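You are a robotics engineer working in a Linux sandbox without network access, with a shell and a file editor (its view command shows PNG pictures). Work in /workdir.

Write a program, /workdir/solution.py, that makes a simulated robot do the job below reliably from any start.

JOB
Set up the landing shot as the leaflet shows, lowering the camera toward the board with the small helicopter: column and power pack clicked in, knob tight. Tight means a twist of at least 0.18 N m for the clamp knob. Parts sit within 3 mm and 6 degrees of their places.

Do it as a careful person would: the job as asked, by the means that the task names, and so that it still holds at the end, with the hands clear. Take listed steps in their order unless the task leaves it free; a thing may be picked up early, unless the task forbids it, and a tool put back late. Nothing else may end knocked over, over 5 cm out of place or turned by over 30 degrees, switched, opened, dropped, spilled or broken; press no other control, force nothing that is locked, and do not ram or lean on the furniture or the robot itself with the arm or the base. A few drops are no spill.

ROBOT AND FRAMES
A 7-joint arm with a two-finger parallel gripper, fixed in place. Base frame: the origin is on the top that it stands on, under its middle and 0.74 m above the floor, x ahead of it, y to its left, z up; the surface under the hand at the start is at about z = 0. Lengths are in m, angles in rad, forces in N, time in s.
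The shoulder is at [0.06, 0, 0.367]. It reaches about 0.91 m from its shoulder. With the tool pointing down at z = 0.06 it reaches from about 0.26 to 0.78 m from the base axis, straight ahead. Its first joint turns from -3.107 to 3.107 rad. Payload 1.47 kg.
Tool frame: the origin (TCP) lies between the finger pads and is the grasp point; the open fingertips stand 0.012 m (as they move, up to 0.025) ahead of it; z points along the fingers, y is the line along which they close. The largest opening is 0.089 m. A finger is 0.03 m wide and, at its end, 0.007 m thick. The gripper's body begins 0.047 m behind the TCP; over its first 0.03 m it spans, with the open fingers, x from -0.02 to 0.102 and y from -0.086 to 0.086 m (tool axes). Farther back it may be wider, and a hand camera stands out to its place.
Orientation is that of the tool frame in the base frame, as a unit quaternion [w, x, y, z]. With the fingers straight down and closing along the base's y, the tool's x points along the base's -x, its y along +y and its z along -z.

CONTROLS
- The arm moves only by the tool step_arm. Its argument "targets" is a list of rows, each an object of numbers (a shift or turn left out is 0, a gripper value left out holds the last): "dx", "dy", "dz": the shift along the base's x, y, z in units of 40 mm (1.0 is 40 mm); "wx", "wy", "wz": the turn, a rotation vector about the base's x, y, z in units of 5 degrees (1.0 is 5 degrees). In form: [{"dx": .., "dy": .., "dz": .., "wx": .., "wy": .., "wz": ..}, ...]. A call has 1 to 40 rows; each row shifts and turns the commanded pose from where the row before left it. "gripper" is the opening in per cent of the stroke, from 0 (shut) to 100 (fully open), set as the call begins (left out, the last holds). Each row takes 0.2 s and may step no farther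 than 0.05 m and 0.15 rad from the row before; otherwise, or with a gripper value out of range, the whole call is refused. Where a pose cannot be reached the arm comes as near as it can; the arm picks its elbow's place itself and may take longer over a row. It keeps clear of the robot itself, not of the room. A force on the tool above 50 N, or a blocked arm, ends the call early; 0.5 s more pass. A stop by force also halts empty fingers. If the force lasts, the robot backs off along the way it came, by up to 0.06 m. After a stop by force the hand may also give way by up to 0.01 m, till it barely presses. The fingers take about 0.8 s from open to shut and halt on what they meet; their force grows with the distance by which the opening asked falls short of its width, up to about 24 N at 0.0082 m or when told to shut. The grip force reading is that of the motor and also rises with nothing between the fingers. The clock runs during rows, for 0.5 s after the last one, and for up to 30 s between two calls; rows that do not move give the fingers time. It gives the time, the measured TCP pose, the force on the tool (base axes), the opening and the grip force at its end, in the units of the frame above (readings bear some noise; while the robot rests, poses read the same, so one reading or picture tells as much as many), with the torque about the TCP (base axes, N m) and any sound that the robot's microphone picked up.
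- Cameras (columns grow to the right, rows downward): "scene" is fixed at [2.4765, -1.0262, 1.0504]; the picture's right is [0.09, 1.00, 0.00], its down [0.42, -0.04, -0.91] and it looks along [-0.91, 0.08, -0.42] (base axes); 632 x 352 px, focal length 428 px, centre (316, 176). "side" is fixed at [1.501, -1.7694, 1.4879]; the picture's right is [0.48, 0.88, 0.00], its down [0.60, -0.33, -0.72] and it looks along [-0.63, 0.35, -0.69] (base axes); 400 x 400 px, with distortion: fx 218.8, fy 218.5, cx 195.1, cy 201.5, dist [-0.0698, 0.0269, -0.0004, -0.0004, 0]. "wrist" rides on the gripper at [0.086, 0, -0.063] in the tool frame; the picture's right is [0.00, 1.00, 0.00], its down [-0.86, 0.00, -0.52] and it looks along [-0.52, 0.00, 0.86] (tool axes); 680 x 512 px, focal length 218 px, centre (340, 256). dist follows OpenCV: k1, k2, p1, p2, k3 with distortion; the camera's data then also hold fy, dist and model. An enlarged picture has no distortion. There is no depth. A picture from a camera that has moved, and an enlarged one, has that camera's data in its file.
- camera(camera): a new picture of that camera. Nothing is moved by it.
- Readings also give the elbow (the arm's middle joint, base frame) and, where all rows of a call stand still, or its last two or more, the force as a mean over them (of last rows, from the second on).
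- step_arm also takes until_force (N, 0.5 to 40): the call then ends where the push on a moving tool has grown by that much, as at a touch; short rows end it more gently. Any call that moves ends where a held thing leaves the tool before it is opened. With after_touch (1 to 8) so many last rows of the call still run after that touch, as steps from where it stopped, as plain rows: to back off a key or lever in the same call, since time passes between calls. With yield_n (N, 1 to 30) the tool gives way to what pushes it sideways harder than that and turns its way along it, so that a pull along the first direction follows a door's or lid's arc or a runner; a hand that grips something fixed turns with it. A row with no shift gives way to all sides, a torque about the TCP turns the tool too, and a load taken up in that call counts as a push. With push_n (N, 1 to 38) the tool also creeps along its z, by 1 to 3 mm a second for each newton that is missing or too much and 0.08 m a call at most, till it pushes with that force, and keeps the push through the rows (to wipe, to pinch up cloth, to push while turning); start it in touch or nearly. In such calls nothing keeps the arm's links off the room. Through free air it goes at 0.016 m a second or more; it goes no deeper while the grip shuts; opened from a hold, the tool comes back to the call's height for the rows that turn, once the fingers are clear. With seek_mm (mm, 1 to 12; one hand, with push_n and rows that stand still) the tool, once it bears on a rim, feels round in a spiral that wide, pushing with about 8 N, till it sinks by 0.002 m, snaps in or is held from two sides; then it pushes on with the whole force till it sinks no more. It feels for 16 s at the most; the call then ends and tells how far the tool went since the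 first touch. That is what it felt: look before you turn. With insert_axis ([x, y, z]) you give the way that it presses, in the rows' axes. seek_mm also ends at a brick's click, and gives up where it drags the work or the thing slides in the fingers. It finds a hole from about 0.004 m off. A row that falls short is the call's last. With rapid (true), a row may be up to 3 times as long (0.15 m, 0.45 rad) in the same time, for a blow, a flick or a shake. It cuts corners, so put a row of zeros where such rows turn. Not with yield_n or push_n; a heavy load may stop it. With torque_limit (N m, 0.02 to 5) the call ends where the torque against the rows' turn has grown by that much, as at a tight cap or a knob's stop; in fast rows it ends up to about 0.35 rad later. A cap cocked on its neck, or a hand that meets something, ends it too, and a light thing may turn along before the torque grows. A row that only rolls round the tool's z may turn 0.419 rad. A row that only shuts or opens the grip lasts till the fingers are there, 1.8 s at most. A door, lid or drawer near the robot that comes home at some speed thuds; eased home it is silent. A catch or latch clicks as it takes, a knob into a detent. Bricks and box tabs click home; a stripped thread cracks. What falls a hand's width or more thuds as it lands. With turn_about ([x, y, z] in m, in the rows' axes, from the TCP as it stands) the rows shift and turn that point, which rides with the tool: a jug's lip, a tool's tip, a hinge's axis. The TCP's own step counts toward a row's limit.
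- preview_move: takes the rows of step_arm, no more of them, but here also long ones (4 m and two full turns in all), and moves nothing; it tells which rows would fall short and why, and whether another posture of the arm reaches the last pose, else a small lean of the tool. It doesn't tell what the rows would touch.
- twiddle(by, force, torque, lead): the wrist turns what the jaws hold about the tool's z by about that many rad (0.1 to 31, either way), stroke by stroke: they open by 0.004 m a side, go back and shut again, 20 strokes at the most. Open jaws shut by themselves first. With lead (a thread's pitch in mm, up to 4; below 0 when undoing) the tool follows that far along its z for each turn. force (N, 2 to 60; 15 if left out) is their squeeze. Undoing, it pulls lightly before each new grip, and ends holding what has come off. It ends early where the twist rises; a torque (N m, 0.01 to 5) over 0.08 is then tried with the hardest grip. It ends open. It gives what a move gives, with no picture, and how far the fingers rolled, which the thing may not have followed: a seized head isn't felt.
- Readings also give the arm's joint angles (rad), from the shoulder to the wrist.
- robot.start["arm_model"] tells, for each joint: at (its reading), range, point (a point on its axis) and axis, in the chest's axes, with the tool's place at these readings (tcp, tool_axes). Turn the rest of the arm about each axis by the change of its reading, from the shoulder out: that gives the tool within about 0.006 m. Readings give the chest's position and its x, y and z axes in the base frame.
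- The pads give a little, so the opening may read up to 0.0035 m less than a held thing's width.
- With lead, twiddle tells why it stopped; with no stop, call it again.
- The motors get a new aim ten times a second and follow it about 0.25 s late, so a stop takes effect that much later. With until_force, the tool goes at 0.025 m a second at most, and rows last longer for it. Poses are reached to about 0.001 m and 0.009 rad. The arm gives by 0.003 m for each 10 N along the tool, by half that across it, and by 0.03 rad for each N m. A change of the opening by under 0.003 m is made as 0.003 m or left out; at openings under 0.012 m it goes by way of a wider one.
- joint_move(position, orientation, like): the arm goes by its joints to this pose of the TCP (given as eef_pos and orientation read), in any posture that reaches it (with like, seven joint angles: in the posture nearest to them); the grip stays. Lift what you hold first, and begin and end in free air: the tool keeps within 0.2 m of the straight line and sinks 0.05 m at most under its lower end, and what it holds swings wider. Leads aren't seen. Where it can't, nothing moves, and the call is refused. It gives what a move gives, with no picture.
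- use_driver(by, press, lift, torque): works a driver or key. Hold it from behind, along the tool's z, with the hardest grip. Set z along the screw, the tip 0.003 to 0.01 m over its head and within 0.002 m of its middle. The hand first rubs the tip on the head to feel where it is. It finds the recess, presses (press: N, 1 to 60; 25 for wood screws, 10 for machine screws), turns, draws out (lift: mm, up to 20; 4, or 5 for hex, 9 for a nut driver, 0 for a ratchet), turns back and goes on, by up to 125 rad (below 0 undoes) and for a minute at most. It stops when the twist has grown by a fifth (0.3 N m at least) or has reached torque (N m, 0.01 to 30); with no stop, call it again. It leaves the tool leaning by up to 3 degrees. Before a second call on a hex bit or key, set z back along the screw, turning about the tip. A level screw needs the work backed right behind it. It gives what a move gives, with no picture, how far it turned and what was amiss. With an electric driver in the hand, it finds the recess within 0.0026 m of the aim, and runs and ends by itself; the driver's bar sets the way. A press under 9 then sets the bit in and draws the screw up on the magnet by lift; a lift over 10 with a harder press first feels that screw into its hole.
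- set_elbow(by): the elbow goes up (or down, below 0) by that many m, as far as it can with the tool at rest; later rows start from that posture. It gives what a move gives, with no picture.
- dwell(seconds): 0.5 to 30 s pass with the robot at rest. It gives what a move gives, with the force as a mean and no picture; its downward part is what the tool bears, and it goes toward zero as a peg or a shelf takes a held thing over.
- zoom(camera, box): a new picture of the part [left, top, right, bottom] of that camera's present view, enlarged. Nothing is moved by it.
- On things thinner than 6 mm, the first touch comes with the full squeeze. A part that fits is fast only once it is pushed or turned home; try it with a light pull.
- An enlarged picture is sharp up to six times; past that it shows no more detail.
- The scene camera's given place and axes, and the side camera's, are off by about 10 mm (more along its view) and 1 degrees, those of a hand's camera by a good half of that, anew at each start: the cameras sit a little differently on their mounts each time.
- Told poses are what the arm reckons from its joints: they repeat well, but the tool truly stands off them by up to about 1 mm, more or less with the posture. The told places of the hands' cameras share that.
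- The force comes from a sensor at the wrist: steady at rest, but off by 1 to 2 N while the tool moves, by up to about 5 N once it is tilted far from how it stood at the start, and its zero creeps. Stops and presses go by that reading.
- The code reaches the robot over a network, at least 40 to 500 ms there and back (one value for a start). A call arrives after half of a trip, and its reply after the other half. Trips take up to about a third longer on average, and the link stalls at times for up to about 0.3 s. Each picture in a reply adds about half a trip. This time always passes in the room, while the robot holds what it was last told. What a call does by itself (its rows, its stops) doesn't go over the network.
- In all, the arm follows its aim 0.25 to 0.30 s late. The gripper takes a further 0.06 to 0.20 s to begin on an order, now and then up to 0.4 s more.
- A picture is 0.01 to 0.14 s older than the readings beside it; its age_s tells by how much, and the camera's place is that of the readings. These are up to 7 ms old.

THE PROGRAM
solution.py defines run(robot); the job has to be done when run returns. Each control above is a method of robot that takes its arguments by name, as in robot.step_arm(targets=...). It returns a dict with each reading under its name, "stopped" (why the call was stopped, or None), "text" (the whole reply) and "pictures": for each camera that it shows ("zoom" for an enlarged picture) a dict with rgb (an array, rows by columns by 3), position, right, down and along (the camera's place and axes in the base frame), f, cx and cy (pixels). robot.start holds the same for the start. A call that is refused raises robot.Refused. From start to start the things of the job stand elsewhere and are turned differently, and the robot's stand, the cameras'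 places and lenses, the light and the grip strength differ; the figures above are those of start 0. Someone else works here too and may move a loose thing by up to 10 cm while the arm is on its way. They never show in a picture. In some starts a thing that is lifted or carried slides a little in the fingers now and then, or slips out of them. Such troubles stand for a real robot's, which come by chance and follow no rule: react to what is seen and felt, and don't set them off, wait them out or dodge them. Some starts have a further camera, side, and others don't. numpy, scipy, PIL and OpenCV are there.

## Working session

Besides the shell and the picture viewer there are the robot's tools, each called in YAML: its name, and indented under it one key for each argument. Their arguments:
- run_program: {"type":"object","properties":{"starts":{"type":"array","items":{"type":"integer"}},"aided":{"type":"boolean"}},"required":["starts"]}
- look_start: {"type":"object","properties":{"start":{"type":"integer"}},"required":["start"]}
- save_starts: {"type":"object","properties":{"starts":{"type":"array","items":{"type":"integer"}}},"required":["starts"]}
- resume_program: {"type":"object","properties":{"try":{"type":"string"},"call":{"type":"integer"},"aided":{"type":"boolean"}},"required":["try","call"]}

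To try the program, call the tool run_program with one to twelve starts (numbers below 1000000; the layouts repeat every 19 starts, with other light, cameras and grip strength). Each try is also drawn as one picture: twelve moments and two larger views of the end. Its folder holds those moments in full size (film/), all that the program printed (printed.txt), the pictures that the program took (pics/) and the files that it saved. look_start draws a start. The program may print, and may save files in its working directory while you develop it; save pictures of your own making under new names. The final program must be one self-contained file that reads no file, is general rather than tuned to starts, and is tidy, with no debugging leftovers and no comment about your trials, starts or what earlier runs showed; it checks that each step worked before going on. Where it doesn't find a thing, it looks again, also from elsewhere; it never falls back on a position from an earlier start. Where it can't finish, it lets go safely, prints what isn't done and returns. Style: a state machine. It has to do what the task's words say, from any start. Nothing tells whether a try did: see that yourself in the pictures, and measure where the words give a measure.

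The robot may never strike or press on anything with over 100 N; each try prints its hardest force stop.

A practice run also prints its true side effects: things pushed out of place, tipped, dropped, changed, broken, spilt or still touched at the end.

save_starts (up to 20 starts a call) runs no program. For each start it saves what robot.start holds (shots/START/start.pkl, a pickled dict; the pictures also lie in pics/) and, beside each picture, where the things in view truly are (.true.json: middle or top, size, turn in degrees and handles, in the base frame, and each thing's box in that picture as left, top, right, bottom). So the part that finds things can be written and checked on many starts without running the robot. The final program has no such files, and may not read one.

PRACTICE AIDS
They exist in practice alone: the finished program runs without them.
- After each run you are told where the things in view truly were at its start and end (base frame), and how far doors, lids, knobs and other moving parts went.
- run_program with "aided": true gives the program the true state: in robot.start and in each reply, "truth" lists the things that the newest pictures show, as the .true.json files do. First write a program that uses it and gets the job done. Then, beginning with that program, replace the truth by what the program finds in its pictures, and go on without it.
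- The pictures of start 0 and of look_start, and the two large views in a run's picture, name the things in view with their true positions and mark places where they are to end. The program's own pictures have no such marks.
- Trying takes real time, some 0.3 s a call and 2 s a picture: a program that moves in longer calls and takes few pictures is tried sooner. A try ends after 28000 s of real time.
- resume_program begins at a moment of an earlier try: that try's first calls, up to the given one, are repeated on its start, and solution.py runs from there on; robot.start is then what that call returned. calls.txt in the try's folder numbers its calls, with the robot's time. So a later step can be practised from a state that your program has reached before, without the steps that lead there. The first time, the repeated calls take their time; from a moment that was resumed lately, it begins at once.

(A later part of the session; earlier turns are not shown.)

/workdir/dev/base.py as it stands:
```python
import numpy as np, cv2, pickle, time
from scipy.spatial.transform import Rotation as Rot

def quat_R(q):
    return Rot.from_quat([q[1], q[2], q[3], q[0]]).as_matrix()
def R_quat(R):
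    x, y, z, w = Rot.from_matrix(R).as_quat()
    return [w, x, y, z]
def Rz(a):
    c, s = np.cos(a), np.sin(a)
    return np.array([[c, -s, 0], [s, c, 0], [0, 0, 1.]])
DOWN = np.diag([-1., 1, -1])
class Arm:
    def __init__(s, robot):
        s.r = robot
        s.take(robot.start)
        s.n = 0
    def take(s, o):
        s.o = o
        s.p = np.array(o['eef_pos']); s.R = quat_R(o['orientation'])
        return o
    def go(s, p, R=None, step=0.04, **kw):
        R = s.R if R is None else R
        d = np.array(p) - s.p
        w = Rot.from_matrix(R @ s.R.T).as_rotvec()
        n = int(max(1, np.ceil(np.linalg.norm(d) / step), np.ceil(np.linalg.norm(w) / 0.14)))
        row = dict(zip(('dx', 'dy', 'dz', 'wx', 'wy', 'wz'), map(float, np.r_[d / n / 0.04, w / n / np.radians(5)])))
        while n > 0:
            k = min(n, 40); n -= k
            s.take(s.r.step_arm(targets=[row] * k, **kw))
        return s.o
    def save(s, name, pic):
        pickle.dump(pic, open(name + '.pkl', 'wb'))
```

run_program:
  starts: [4]
  aided: true

```text
start 4: the program ran to its end; ended at 5 s after 4 calls; force stops 0; side effects: none; picture: runs/002_start4/film.png
truly, at the start (base frame, m): black boulder middle [0.25, 0.105, 0.015], turned 46.0 degrees; white boulder middle [0.171, 0.1, 0.015], turned 83.0 degrees; small helicopter middle [0.287, 0.378, 0.035], turned -77.0 degrees; camera bracket middle [0.723, 0.335, 0.009], turned 92.0 degrees; ring lamp middle [0.722, 0.232, 0.017], turned 58.0 degrees; descent camera middle [0.659, 0.07, 0.038], turned -177.0 degrees; column middle [0.198, 0.28, 0.015], turned 10.0 degrees; clamp knob middle [0.65, 0.138, 0.009], turned -96.0 degrees; power pack middle [0.731, 0.412, 0.01], turned -174.0 degrees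; camera rig leaflet middle [0.47, 0.564, 0.133], turned 0.0 degrees
truly, at the end (base frame, m): black boulder middle [0.25, 0.105, 0.015], turned 46.0 degrees; white boulder middle [0.171, 0.1, 0.015], turned 83.0 degrees; small helicopter middle [0.287, 0.378, 0.035], turned -77.0 degrees; camera bracket middle [0.723, 0.335, 0.009], turned 92.0 degrees; ring lamp middle [0.722, 0.232, 0.017], turned 58.0 degrees; descent camera middle [0.659, 0.07, 0.038], turned -177.0 degrees; column middle [0.198, 0.28, 0.015], turned 10.0 degrees; clamp knob middle [0.65, 0.138, 0.009], turned -96.0 degrees; power pack middle [0.731, 0.412, 0.01], turned -174.0 degrees; camera rig leaflet middle [0.47, 0.564, 0.133], turned 0.0 degrees
1.0
time_s: 1.3
eef_pos: [0.4695, 0.1999, 0.3302]
orientation: [0.0, 0.001, 1.0, 0.001]
contact_force: [-0.1, 0.0, -0.2]
ft_torque: [0.0, -0.01, 0.0]
width: 0.0887
finger_force: 0.1
joint angles: [0.089, -0.051, 0.36, 2.086, 0.021, 1.101, -2.702]
elbow: [0.093, 0.021, 0.662]
joints allow a turn about the tool's z of: [5.76, -0.349]
chest position: [0.0, -0.0, 0.3671]
chest axes: [[1.0, 0.0, 0.0], [0.0, 1.0, 0.0], [0.0, 0.0, 1.0]]
dict_keys(['stopped', 'text', 'time_s', 'eef_pos', 'orientation', 'contact_force', 'ft_torque', 'width', 'finger_force', 'joint angles', 'elbow', "joints allow a turn about the tool's z of", 'chest position', 'chest axes', 'truth', 'pictures']) []
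time_s: 4.0
eef_pos: [0.4699, 0.27, 0.2498]
orientation: [-0.501, 0.499, 0.501, 0.499]
contact_force: [-0.8, -0.2, 2.1]
ft_torque: [-0.34, 0.0, -0.14]
width: 0.0887
finger_force: 0.1
joint angles: [-0.3, 0.496, 0.38, 2.281, 1.534, 1.393, -2.744]
elbow: [0.2398, -0.0351, 0.6021]
chest position: [0.0, -0.0, 0.3671]
chest axes: [[1.0, 0.0, 0.0], [0.0, 1.0, 0.0], [0.0, 0.0, 1.0]]
taken dict_keys(['stopped', 'text', 'taken', 'truth', 'pictures'])
2.00 times; it has an f, cx and cy of its own dict_keys(['stopped', 'text', '2.00 times; it has an f, cx and cy of its own', 'truth', 'pictures'])
{'position': array([0.4694, 0.2071, 0.3359]), 'right': array([ 1.    ,  0.0045, -0.0013]), 'down': array([ 0.0013, -0.5173, -0.8559]), 'along': array([-0.0044,  0.8559, -0.5173]), 'f': 436.6, 'cx': 340.0, 'cy': 312.0, 'age_s': 0.097, 'rgb': (512, 680, 3)}
```

```bash
cd /workdir; ls -R runs/002_start4; cat runs/002_start4/calls.txt
```

```text
runs/002_start4:
calls.txt
film
film.png
pics
printed.txt
solution.py

runs/002_start4/film:
00_0s.png
01_0s.png
02_0s.png
03_0s.png
04_0s.png
05_0s.png
06_5s.png
07_5s.png
08_5s.png
09_5s.png
10_5s.png
11_5s.png

runs/002_start4/pics:
000_scene.json
000_scene.png
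000_side.json
000_side.png
000_wrist.json
000_wrist.png
003_wrist.json
003_wrist.png
004_zoom.json
004_zoom.png
1 1.3 s step_arm
2 4.0 s joint_move
3 4.2 s camera
4 4.5 s zoom
```

View /workdir/runs/002_start4/film.png

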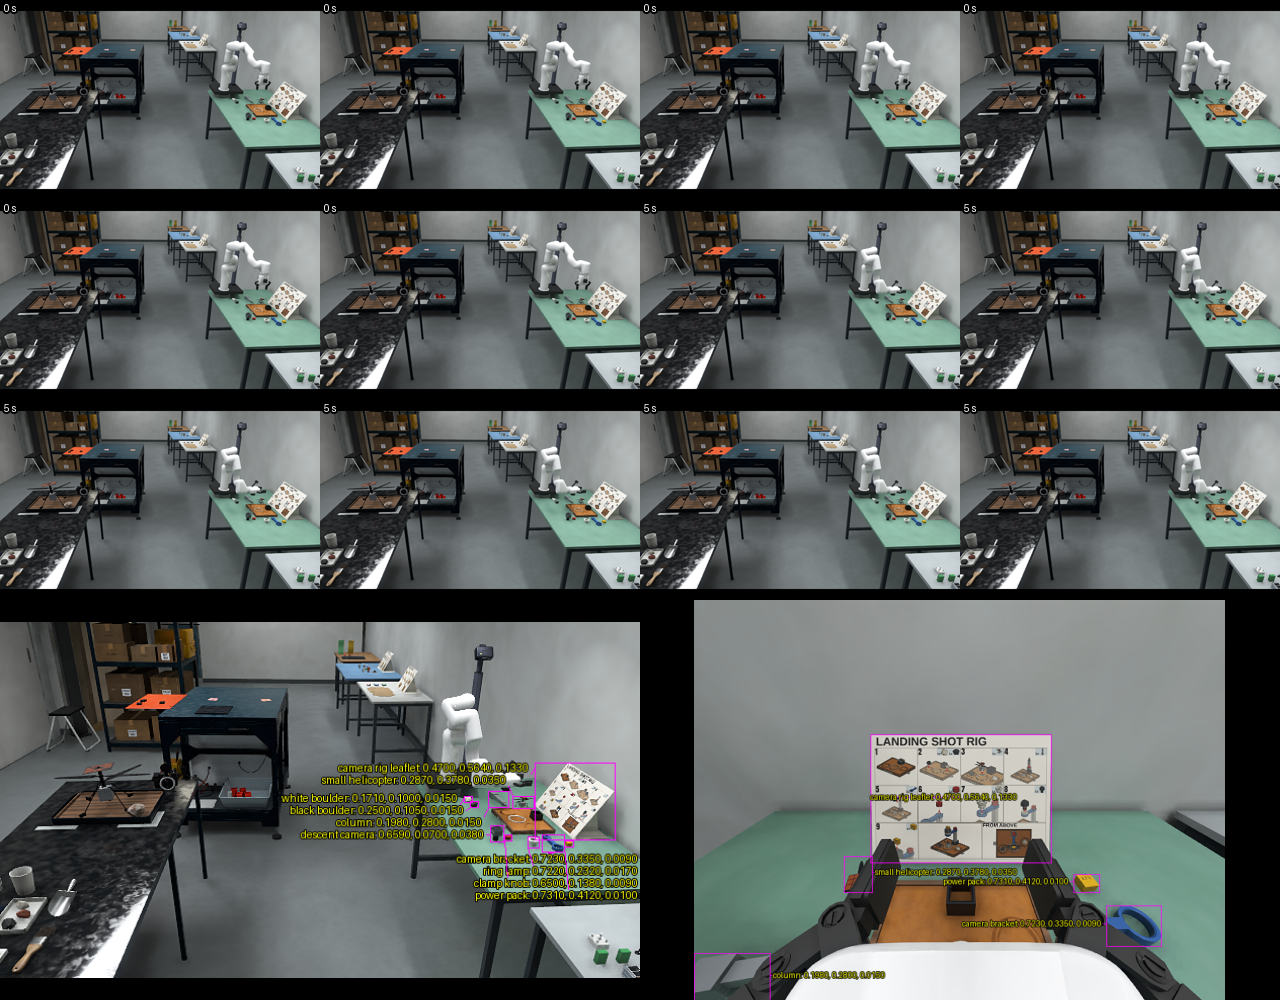

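```bash
cd /workdir; cat > dev/e1.py <<'EOF'
def run(robot):
    a = Arm(robot)
    R = np.column_stack([[0,0,1.],[1,0,0],[0,1,0]])
    a.go([0.47,0.2,0.33])
    o = robot.joint_move(position=[0.47,0.27,0.25], orientation=R_quat(R)); a.take(o)
    a.go([0.47,0.39,0.16], R)
    o = robot.camera(camera='wrist')
    p = o['pictures']['wrist']
    # leaflet plane
    c = np.array([0.47,0.564,0.133]); 
    def px(P):
        d = np.array(P)-p['position']; z=d@p['along']
        return p['cx']+p['f']*(d@p['right'])/z, p['cy']+p['f']*(d@p['down'])/z
    for r in range(3):
        for k in range(4):
            v = 0.07-0.085*r-0.002
            P = c + np.array([-0.15+0.1*k, 0.5*v-0.02, 0.866*v])
            u,w = px(P); print(u,w)
            robot.zoom(camera='wrist', box=[int(u-60),int(w-45),int(u+60),int(w+45)])
EOF
cat dev/base.py dev/e1.py > solution.py
```

```text
(no output)
```

run_program:
  starts: [4]

```text
start 4: the program ran to its end; ended at 9 s after 16 calls; force stops 0; side effects: none; picture: runs/003_start4/film.png
truly, at the start (base frame, m): black boulder middle [0.25, 0.105, 0.015], turned 46.0 degrees; white boulder middle [0.171, 0.1, 0.015], turned 83.0 degrees; small helicopter middle [0.287, 0.378, 0.035], turned -77.0 degrees; camera bracket middle [0.723, 0.335, 0.009], turned 92.0 degrees; ring lamp middle [0.722, 0.232, 0.017], turned 58.0 degrees; descent camera middle [0.659, 0.07, 0.038], turned -177.0 degrees; column middle [0.198, 0.28, 0.015], turned 10.0 degrees; clamp knob middle [0.65, 0.138, 0.009], turned -96.0 degrees; power pack middle [0.731, 0.412, 0.01], turned -174.0 degrees; camera rig leaflet middle [0.47, 0.564, 0.133], turned 0.0 degrees
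truly, at the end (base frame, m): black boulder middle [0.25, 0.105, 0.015], turned 46.0 degrees; white boulder middle [0.171, 0.1, 0.015], turned 83.0 degrees; small helicopter middle [0.287, 0.378, 0.035], turned -77.0 degrees; camera bracket middle [0.723, 0.335, 0.009], turned 92.0 degrees; ring lamp middle [0.722, 0.232, 0.017], turned 58.0 degrees; descent camera middle [0.659, 0.07, 0.038], turned -177.0 degrees; column middle [0.198, 0.28, 0.015], turned 10.0 degrees; clamp knob middle [0.65, 0.138, 0.009], turned -96.0 degrees; power pack middle [0.731, 0.412, 0.01], turned -174.0 degrees; camera rig leaflet middle [0.47, 0.564, 0.133], turned 0.0 degrees
205.7240059524232 181.43702046293544
295.77516482561845 181.26617708638997
385.8040423097506 181.0953759816797
475.8106466734343 180.92461713311744
206.73234297519153 257.9453159477211
296.2040645266016 257.7661661245593
385.6537904591968 257.58706034337126
475.0815288830443 257.40799858791826
207.7277877673956 333.475404183145
296.62748114178 333.28817359034326
385.505459204922 333.1009887319017
474.361729912369 332.9138495910652
```

```bash
cd /workdir; python3 -c "
from PIL import Image
import glob
fs=sorted(glob.glob('runs/003_start4/pics/*zoom.png'))
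for r in range(3):
    W=Image.new('RGB',(680*2,512*2))
    for i in range(4): W.paste(Image.open(fs[r*4+i]),(680*(i%2),512*(i//2)))
    W.save(f'pics/leaf{r}.png')
"
```

```text
(no output)
```

View /workdir/runs/003_start4/pics/004_wrist.png

```text
The path /workdir/runs/003_start4/pics/004_wrist.png does not exist. Please provide a valid path.
```

View /workdir/pics/leaf0.png

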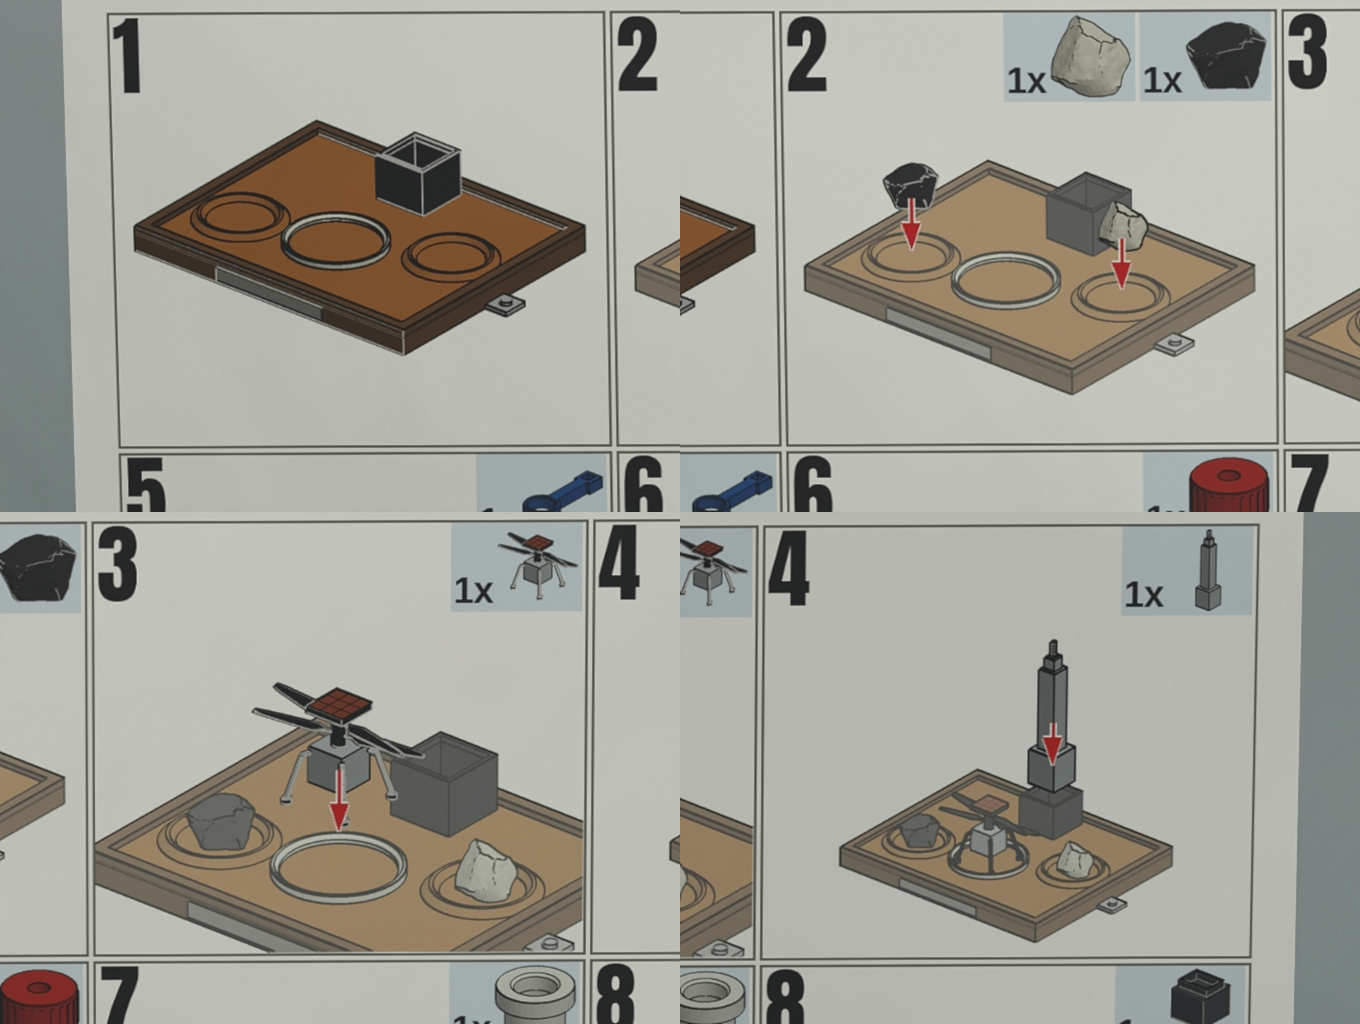

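View /workdir/pics/leaf1.png

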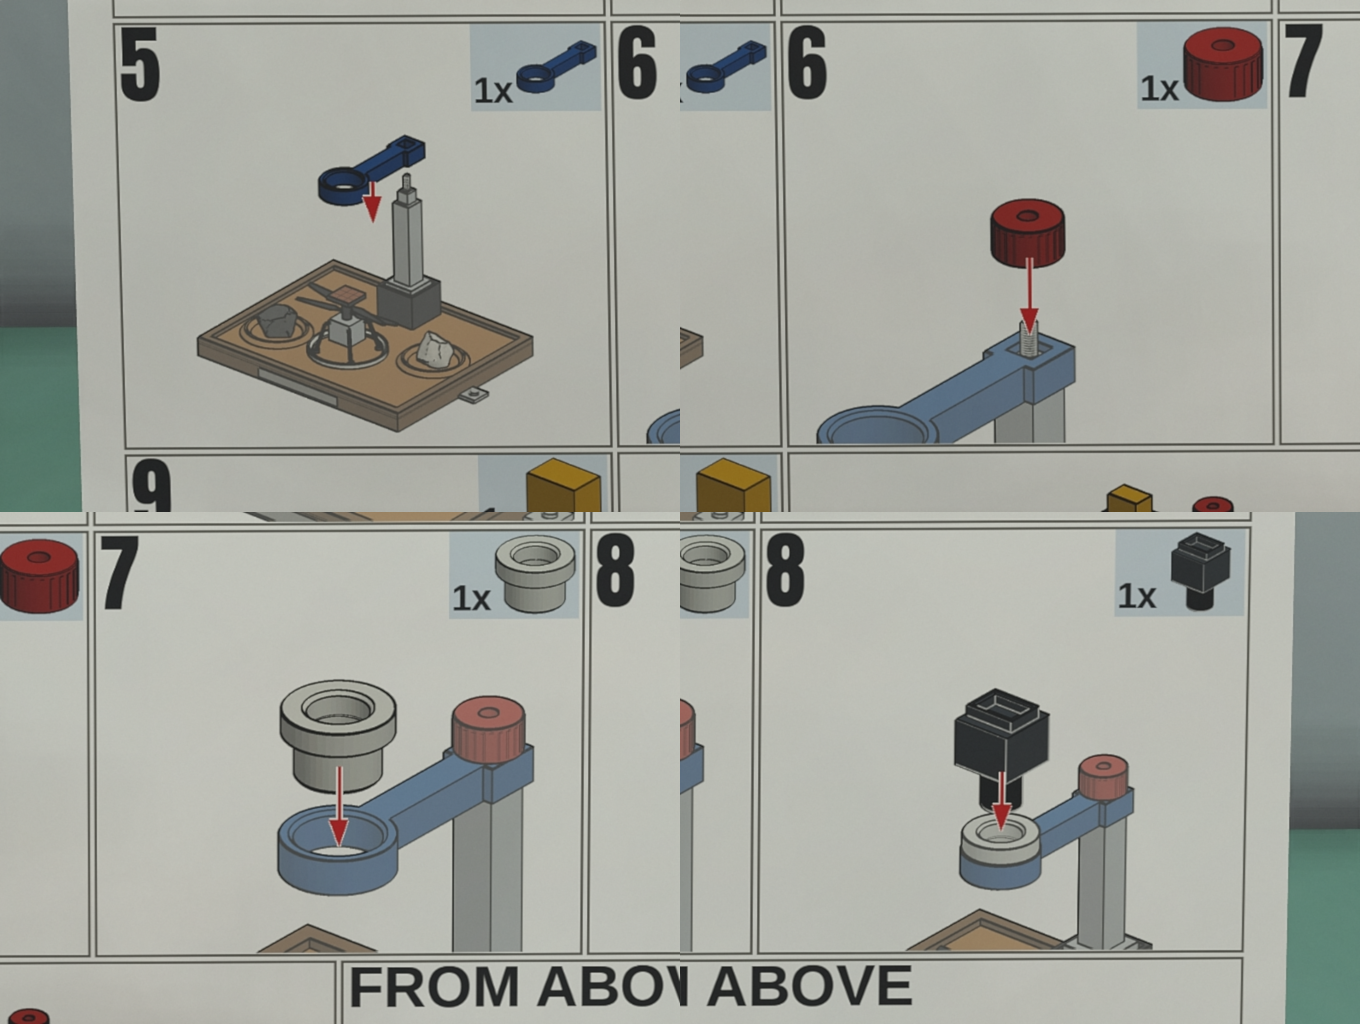

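View /workdir/pics/leaf2.png

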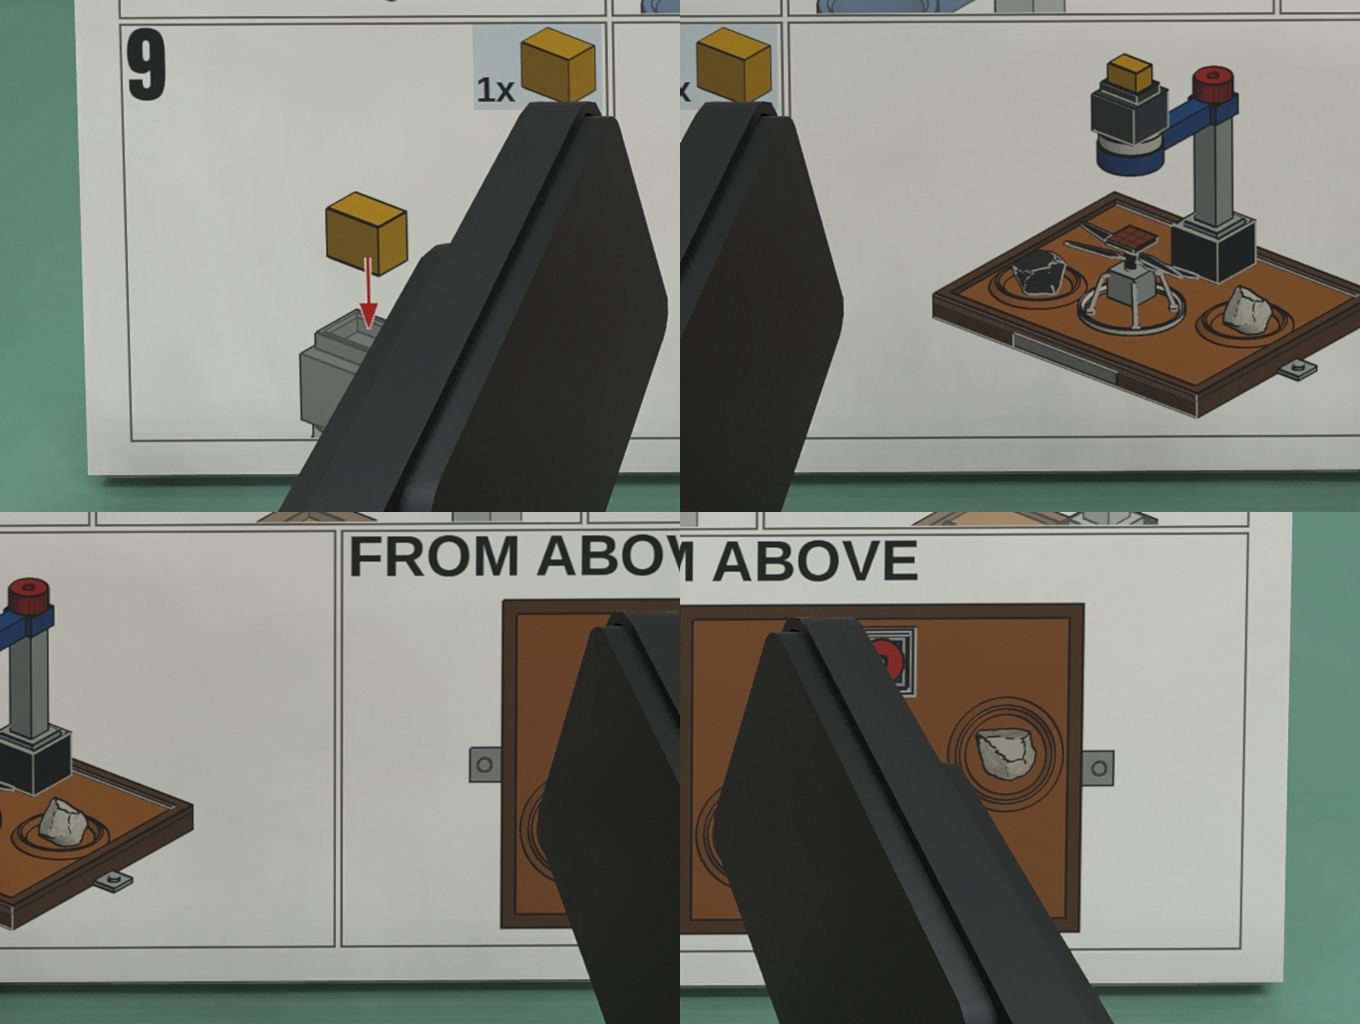

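```bash
cd /workdir; cat >> dev/base.py <<'EOF'
def px(p, P):
    d = np.array(P)-p['position']; z=d@p['along']
    return p['cx']+p['f']*(d@p['right'])/z, p['cy']+p['f']*(d@p['down'])/z
def zoom_at(robot, a, P, half=60):
    C = a.p + a.R @ np.array([0.086,0,-0.063])
    p = dict(position=C, right=a.R@[0,1,0], down=a.R@[-0.855,0,-0.518], along=a.R@[-0.518,0,0.855], f=218.3, cx=340, cy=256)
    u,w = px(p,P)
    return robot.zoom(camera='wrist', box=[int(u-half),int(w-half*.75),int(u+half),int(w+half*.75)])
EOF
cat > dev/e1.py <<'EOF'
def run(robot):
    a = Arm(robot)
    T = {t['name']:t for t in robot.start['truth']}
    print(T.keys())
    R = np.column_stack([[0,0,1.],[1,0,0],[0,1,0]])
    a.go([0.47,0.2,0.33])
    o = robot.joint_move(position=[0.47,0.27,0.25], orientation=R_quat(R)); a.take(o)
    a.go([0.6,0.40,0.14], R)
    c = np.array([0.47,0.564,0.133]); v=-0.104
    zoom_at(robot,a,c+[0.135,0.5*v-0.02,0.866*v],70)
    a.go([0.47,0.40,0.14], R)
    zoom_at(robot,a,c+[0.0,0.5*v-0.02,0.866*v],70)
    a.go([0.34,0.40,0.17], R)
    zoom_at(robot,a,c+[-0.15,0.5*v-0.02,0.866*v],70)
    a.go([0.47,0.27,0.25], R)
    o = robot.joint_move(position=[0.47,0.2,0.25], orientation=R_quat(DOWN), like=[0.2,0,0.2,2,0,1.1,-2.7]); a.take(o)
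    for n in ['black boulder','white boulder','small helicopter','column','camera bracket','clamp knob','ring lamp','descent camera','power pack']:
        P = np.array(T[n]['centre'])
        yaw = np.arctan2(P[1],P[0])
        for dy in (0, np.pi):
            R = Rz(yaw+dy) @ DOWN
            if dy==0: C = P + Rz(yaw)@[-0.09,0,0.16]
            else: C = P + Rz(yaw)@[0.0,0,0.17]
            tcp = C - R@[0.086,0,-0.063]
            a.go([a.p[0],a.p[1],0.22])
            o = robot.joint_move(position=[tcp[0],tcp[1],0.22], orientation=R_quat(R)); a.take(o)
            a.go(tcp,R)
            print(n, a.p-tcp, a.o['joint angles'])
            zoom_at(robot,a,P,120 if max(T[n]['size'])>0.1 else 60)
EOF
cat dev/base.py dev/e1.py > solution.py
```

```text
(no output)
```

run_program:
  starts: [4]
  aided: true

```text
start 4: the program crashed; ended at 28 s after 20 calls; force stops 0; side effects: none; picture: runs/004_start4/film.png
truly, at the start (base frame, m): black boulder middle [0.25, 0.105, 0.015], turned 46.0 degrees; white boulder middle [0.171, 0.1, 0.015], turned 83.0 degrees; small helicopter middle [0.287, 0.378, 0.035], turned -77.0 degrees; camera bracket middle [0.723, 0.335, 0.009], turned 92.0 degrees; ring lamp middle [0.722, 0.232, 0.017], turned 58.0 degrees; descent camera middle [0.659, 0.07, 0.038], turned -177.0 degrees; column middle [0.198, 0.28, 0.015], turned 10.0 degrees; clamp knob middle [0.65, 0.138, 0.009], turned -96.0 degrees; power pack middle [0.731, 0.412, 0.01], turned -174.0 degrees; camera rig leaflet middle [0.47, 0.564, 0.133], turned 0.0 degrees
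truly, at the end (base frame, m): black boulder middle [0.25, 0.105, 0.015], turned 46.0 degrees; white boulder middle [0.171, 0.1, 0.015], turned 83.0 degrees; small helicopter middle [0.287, 0.378, 0.035], turned -77.0 degrees; camera bracket middle [0.723, 0.335, 0.009], turned 92.0 degrees; ring lamp middle [0.722, 0.232, 0.017], turned 58.0 degrees; descent camera middle [0.659, 0.07, 0.038], turned -177.0 degrees; column middle [0.198, 0.28, 0.015], turned 10.0 degrees; clamp knob middle [0.65, 0.138, 0.009], turned -96.0 degrees; power pack middle [0.731, 0.412, 0.01], turned -174.0 degrees
dict_keys(['black boulder', 'white boulder', 'small helicopter', 'camera bracket', 'ring lamp', 'descent camera', 'column', 'clamp knob', 'power pack', 'camera rig leaflet'])
black boulder [-1.12071578e-04 -5.10700626e-05  4.00000000e-04] [1.325, -0.527, -1.192, 3.063, -1.07, 0.565, -2.356]
black boulder [0.00059046 0.00120199 0.0853    ] [1.407, -2.012, -0.946, 3.157, -0.932, 2.005, 1.026]
Traceback (most recent call last):
  File "solution.py", line 67, in run
    o = robot.joint_move(position=[tcp[0],tcp[1],0.22], orientation=R_quat(R)); a.take(o)
Refused: it found no way there; nothing moved
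```

```bash
cd /workdir; cat > dev/mont.py <<'EOF'
import sys
from PIL import Image, ImageDraw
out=sys.argv[1]; cols=int(sys.argv[2]); sc=float(sys.argv[3]); fs=sys.argv[4:]
ims=[Image.open(f).convert('RGB') for f in fs]
w,h=int(max(i.width for i in ims)*sc),int(max(i.height for i in ims)*sc)
W=Image.new('RGB',(w*cols,h*((len(fs)+cols-1)//cols)))
for i,im in enumerate(ims):
    im=im.resize((int(im.width*sc),int(im.height*sc)),Image.LANCZOS)
    ImageDraw.Draw(im).text((3,3),'/'.join(fs[i].split('/')[-3:]).replace('pics/',''),fill=(255,255,0))
    W.paste(im,(w*(i%cols),h*(i//cols)))
W.save(out)
EOF
python3 dev/mont.py pics/m.png 2 1 runs/004_start4/pics/*zoom.png
```

```text
(no output)
```

View /workdir/pics/m.png

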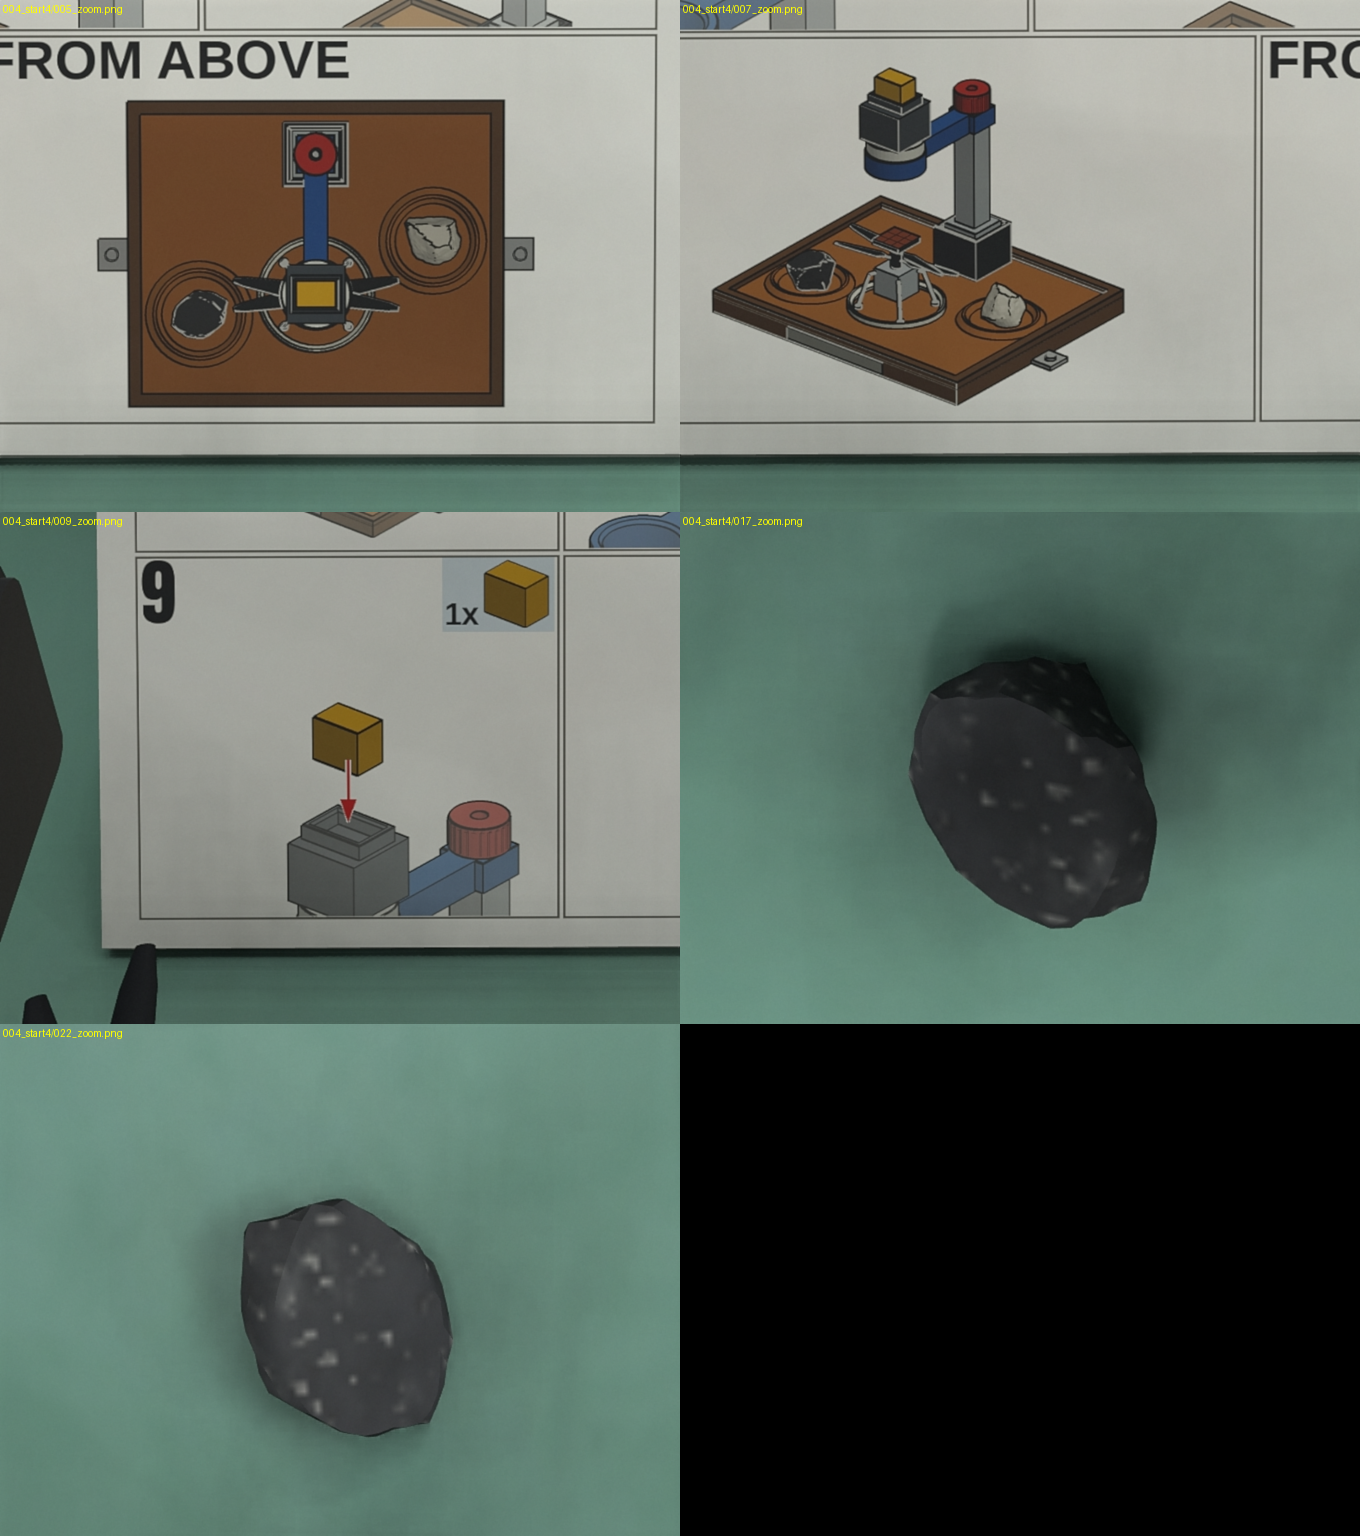

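look_start:
  start: 10

```text
time_s: 0.0
eef_pos: [0.4516, 0.1002, 0.2723]
orientation: [0.0, 0.0, 1.0, 0.0]
contact_force: [0.0, 0.0, 0.0]
ft_torque: [0.0, 0.0, 0.0]
width: 0.0887
finger_force: 0.0
joint angles: [1.58, -0.494, -1.236, 2.34, -0.543, 1.045, -2.463]
elbow: [0.1109, -0.1231, 0.633]
chest position: [-0.0003, 0.0, 0.3671]
chest axes: [[1.0, -0.0004, 0.0], [0.0004, 1.0, 0.0], [0.0, 0.0, 1.0]]
pictures: runs/005_start10/pics/000_scene.png, runs/005_start10/pics/000_wrist.png, runs/005_start10/pics/000_side.png
```

View /workdir/runs/005_start10/pics/000_wrist.png

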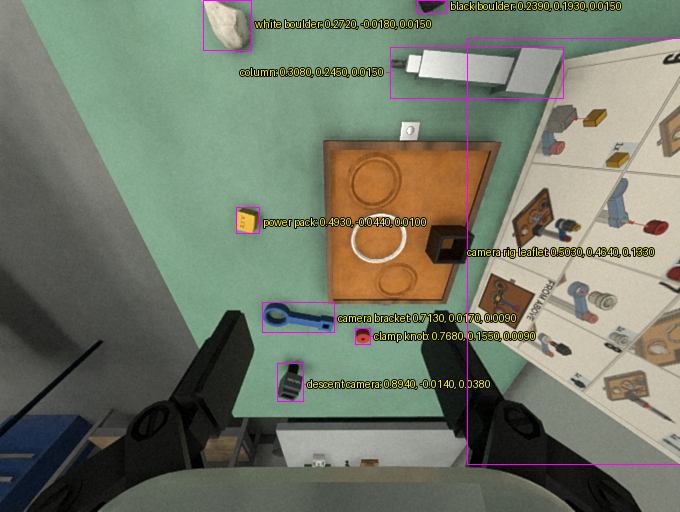

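```bash
cd /workdir; python3 dev/mont.py pics/m.png 4 0.72 $(for s in 1 2 3 5 9 11 12 13 14 15 16 18; do echo shots/$s/pics/000_scene.png; done)
```

```text
(no output)
```

View /workdir/pics/m.png

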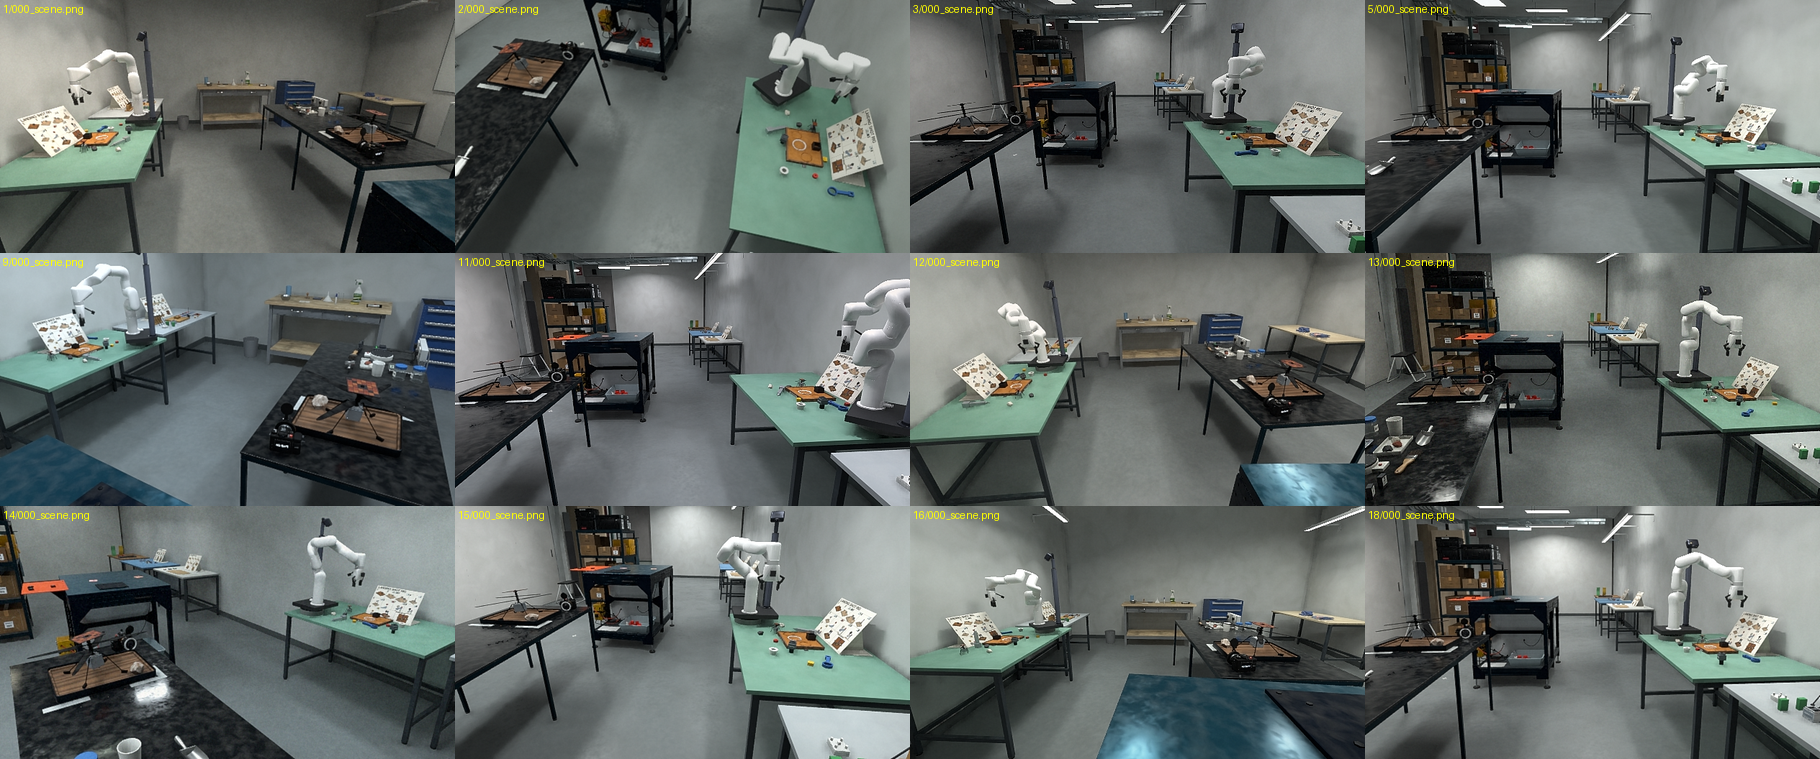

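View /workdir/pics/wr1.png

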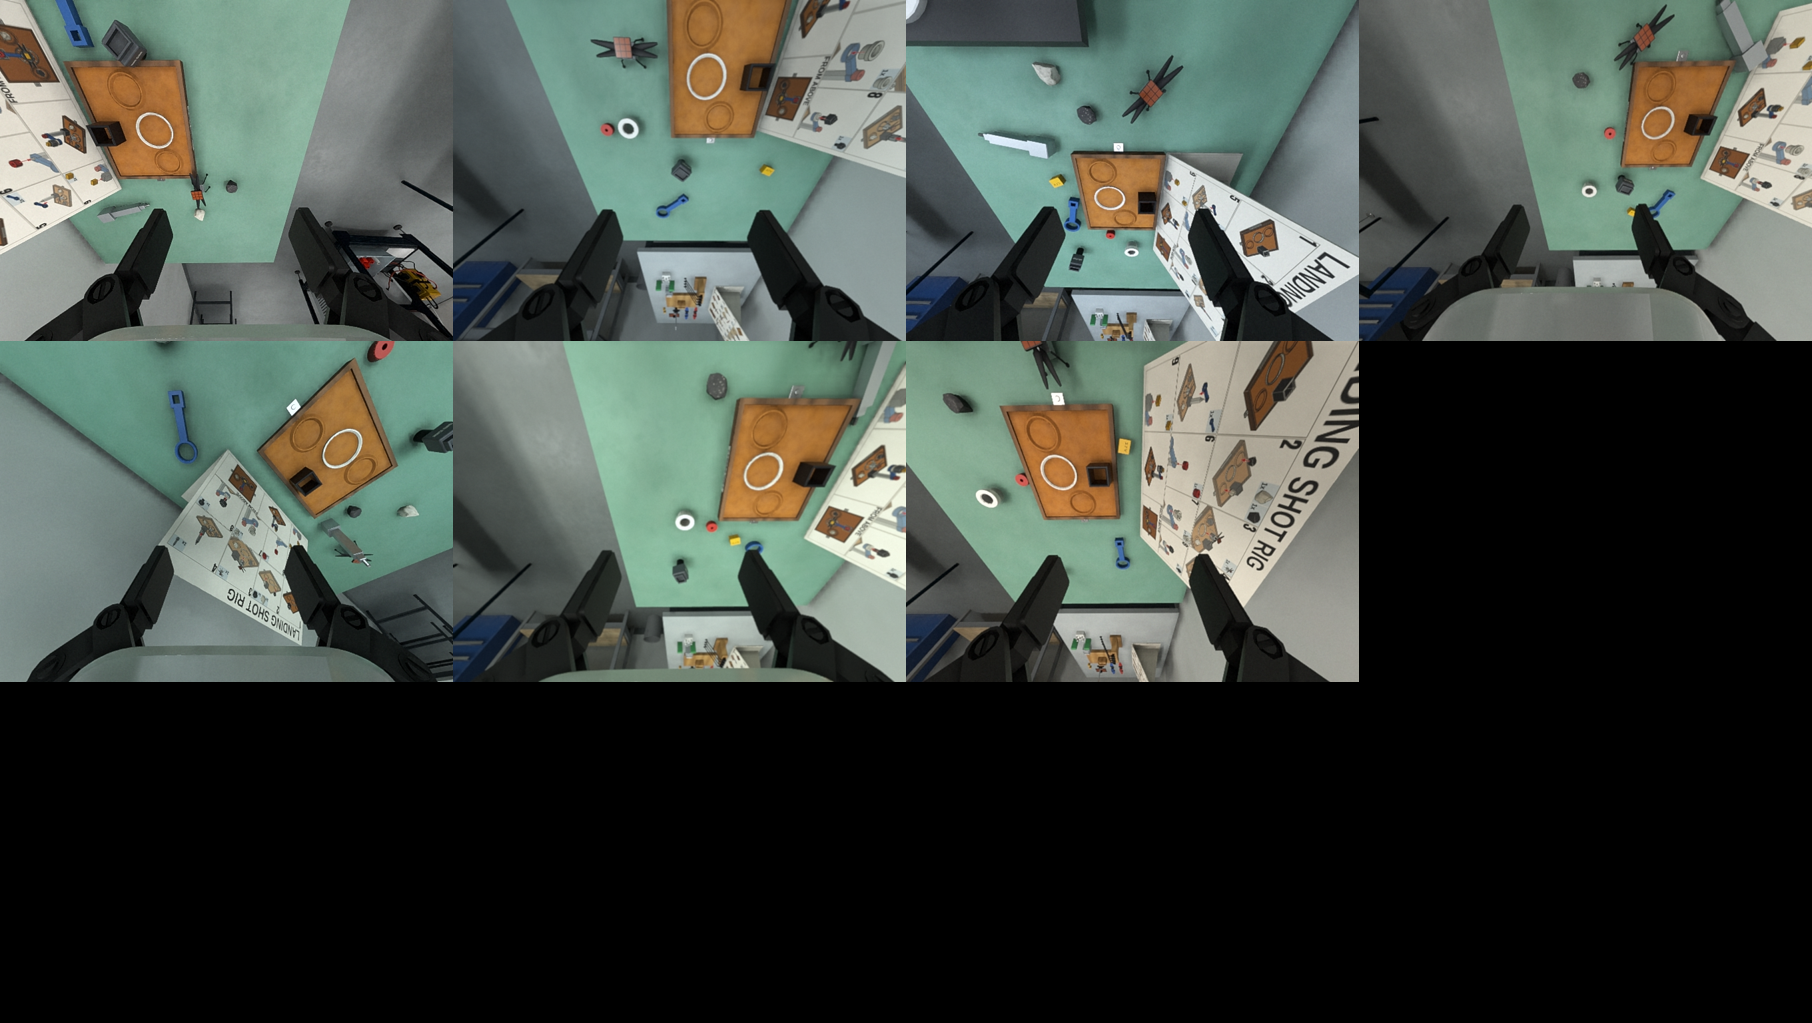

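save_starts:
  starts: [19,20,35,38,54,1000,1001]

```text
shots/19: start.pkl, pics/000_scene.true.json, pics/000_wrist.true.json, pics/000_side.true.json
shots/20: start.pkl, pics/000_scene.true.json, pics/000_wrist.true.json, pics/000_side.true.json
shots/35: start.pkl, pics/000_scene.true.json, pics/000_wrist.true.json, pics/000_side.true.json
shots/38: start.pkl, pics/000_scene.true.json, pics/000_wrist.true.json, pics/000_side.true.json
shots/54: start.pkl, pics/000_scene.true.json, pics/000_wrist.true.json, pics/000_side.true.json
shots/1000: start.pkl, pics/000_scene.true.json, pics/000_wrist.true.json, pics/000_side.true.json
shots/1001: start.pkl, pics/000_scene.true.json, pics/000_wrist.true.json, pics/000_side.true.json
```

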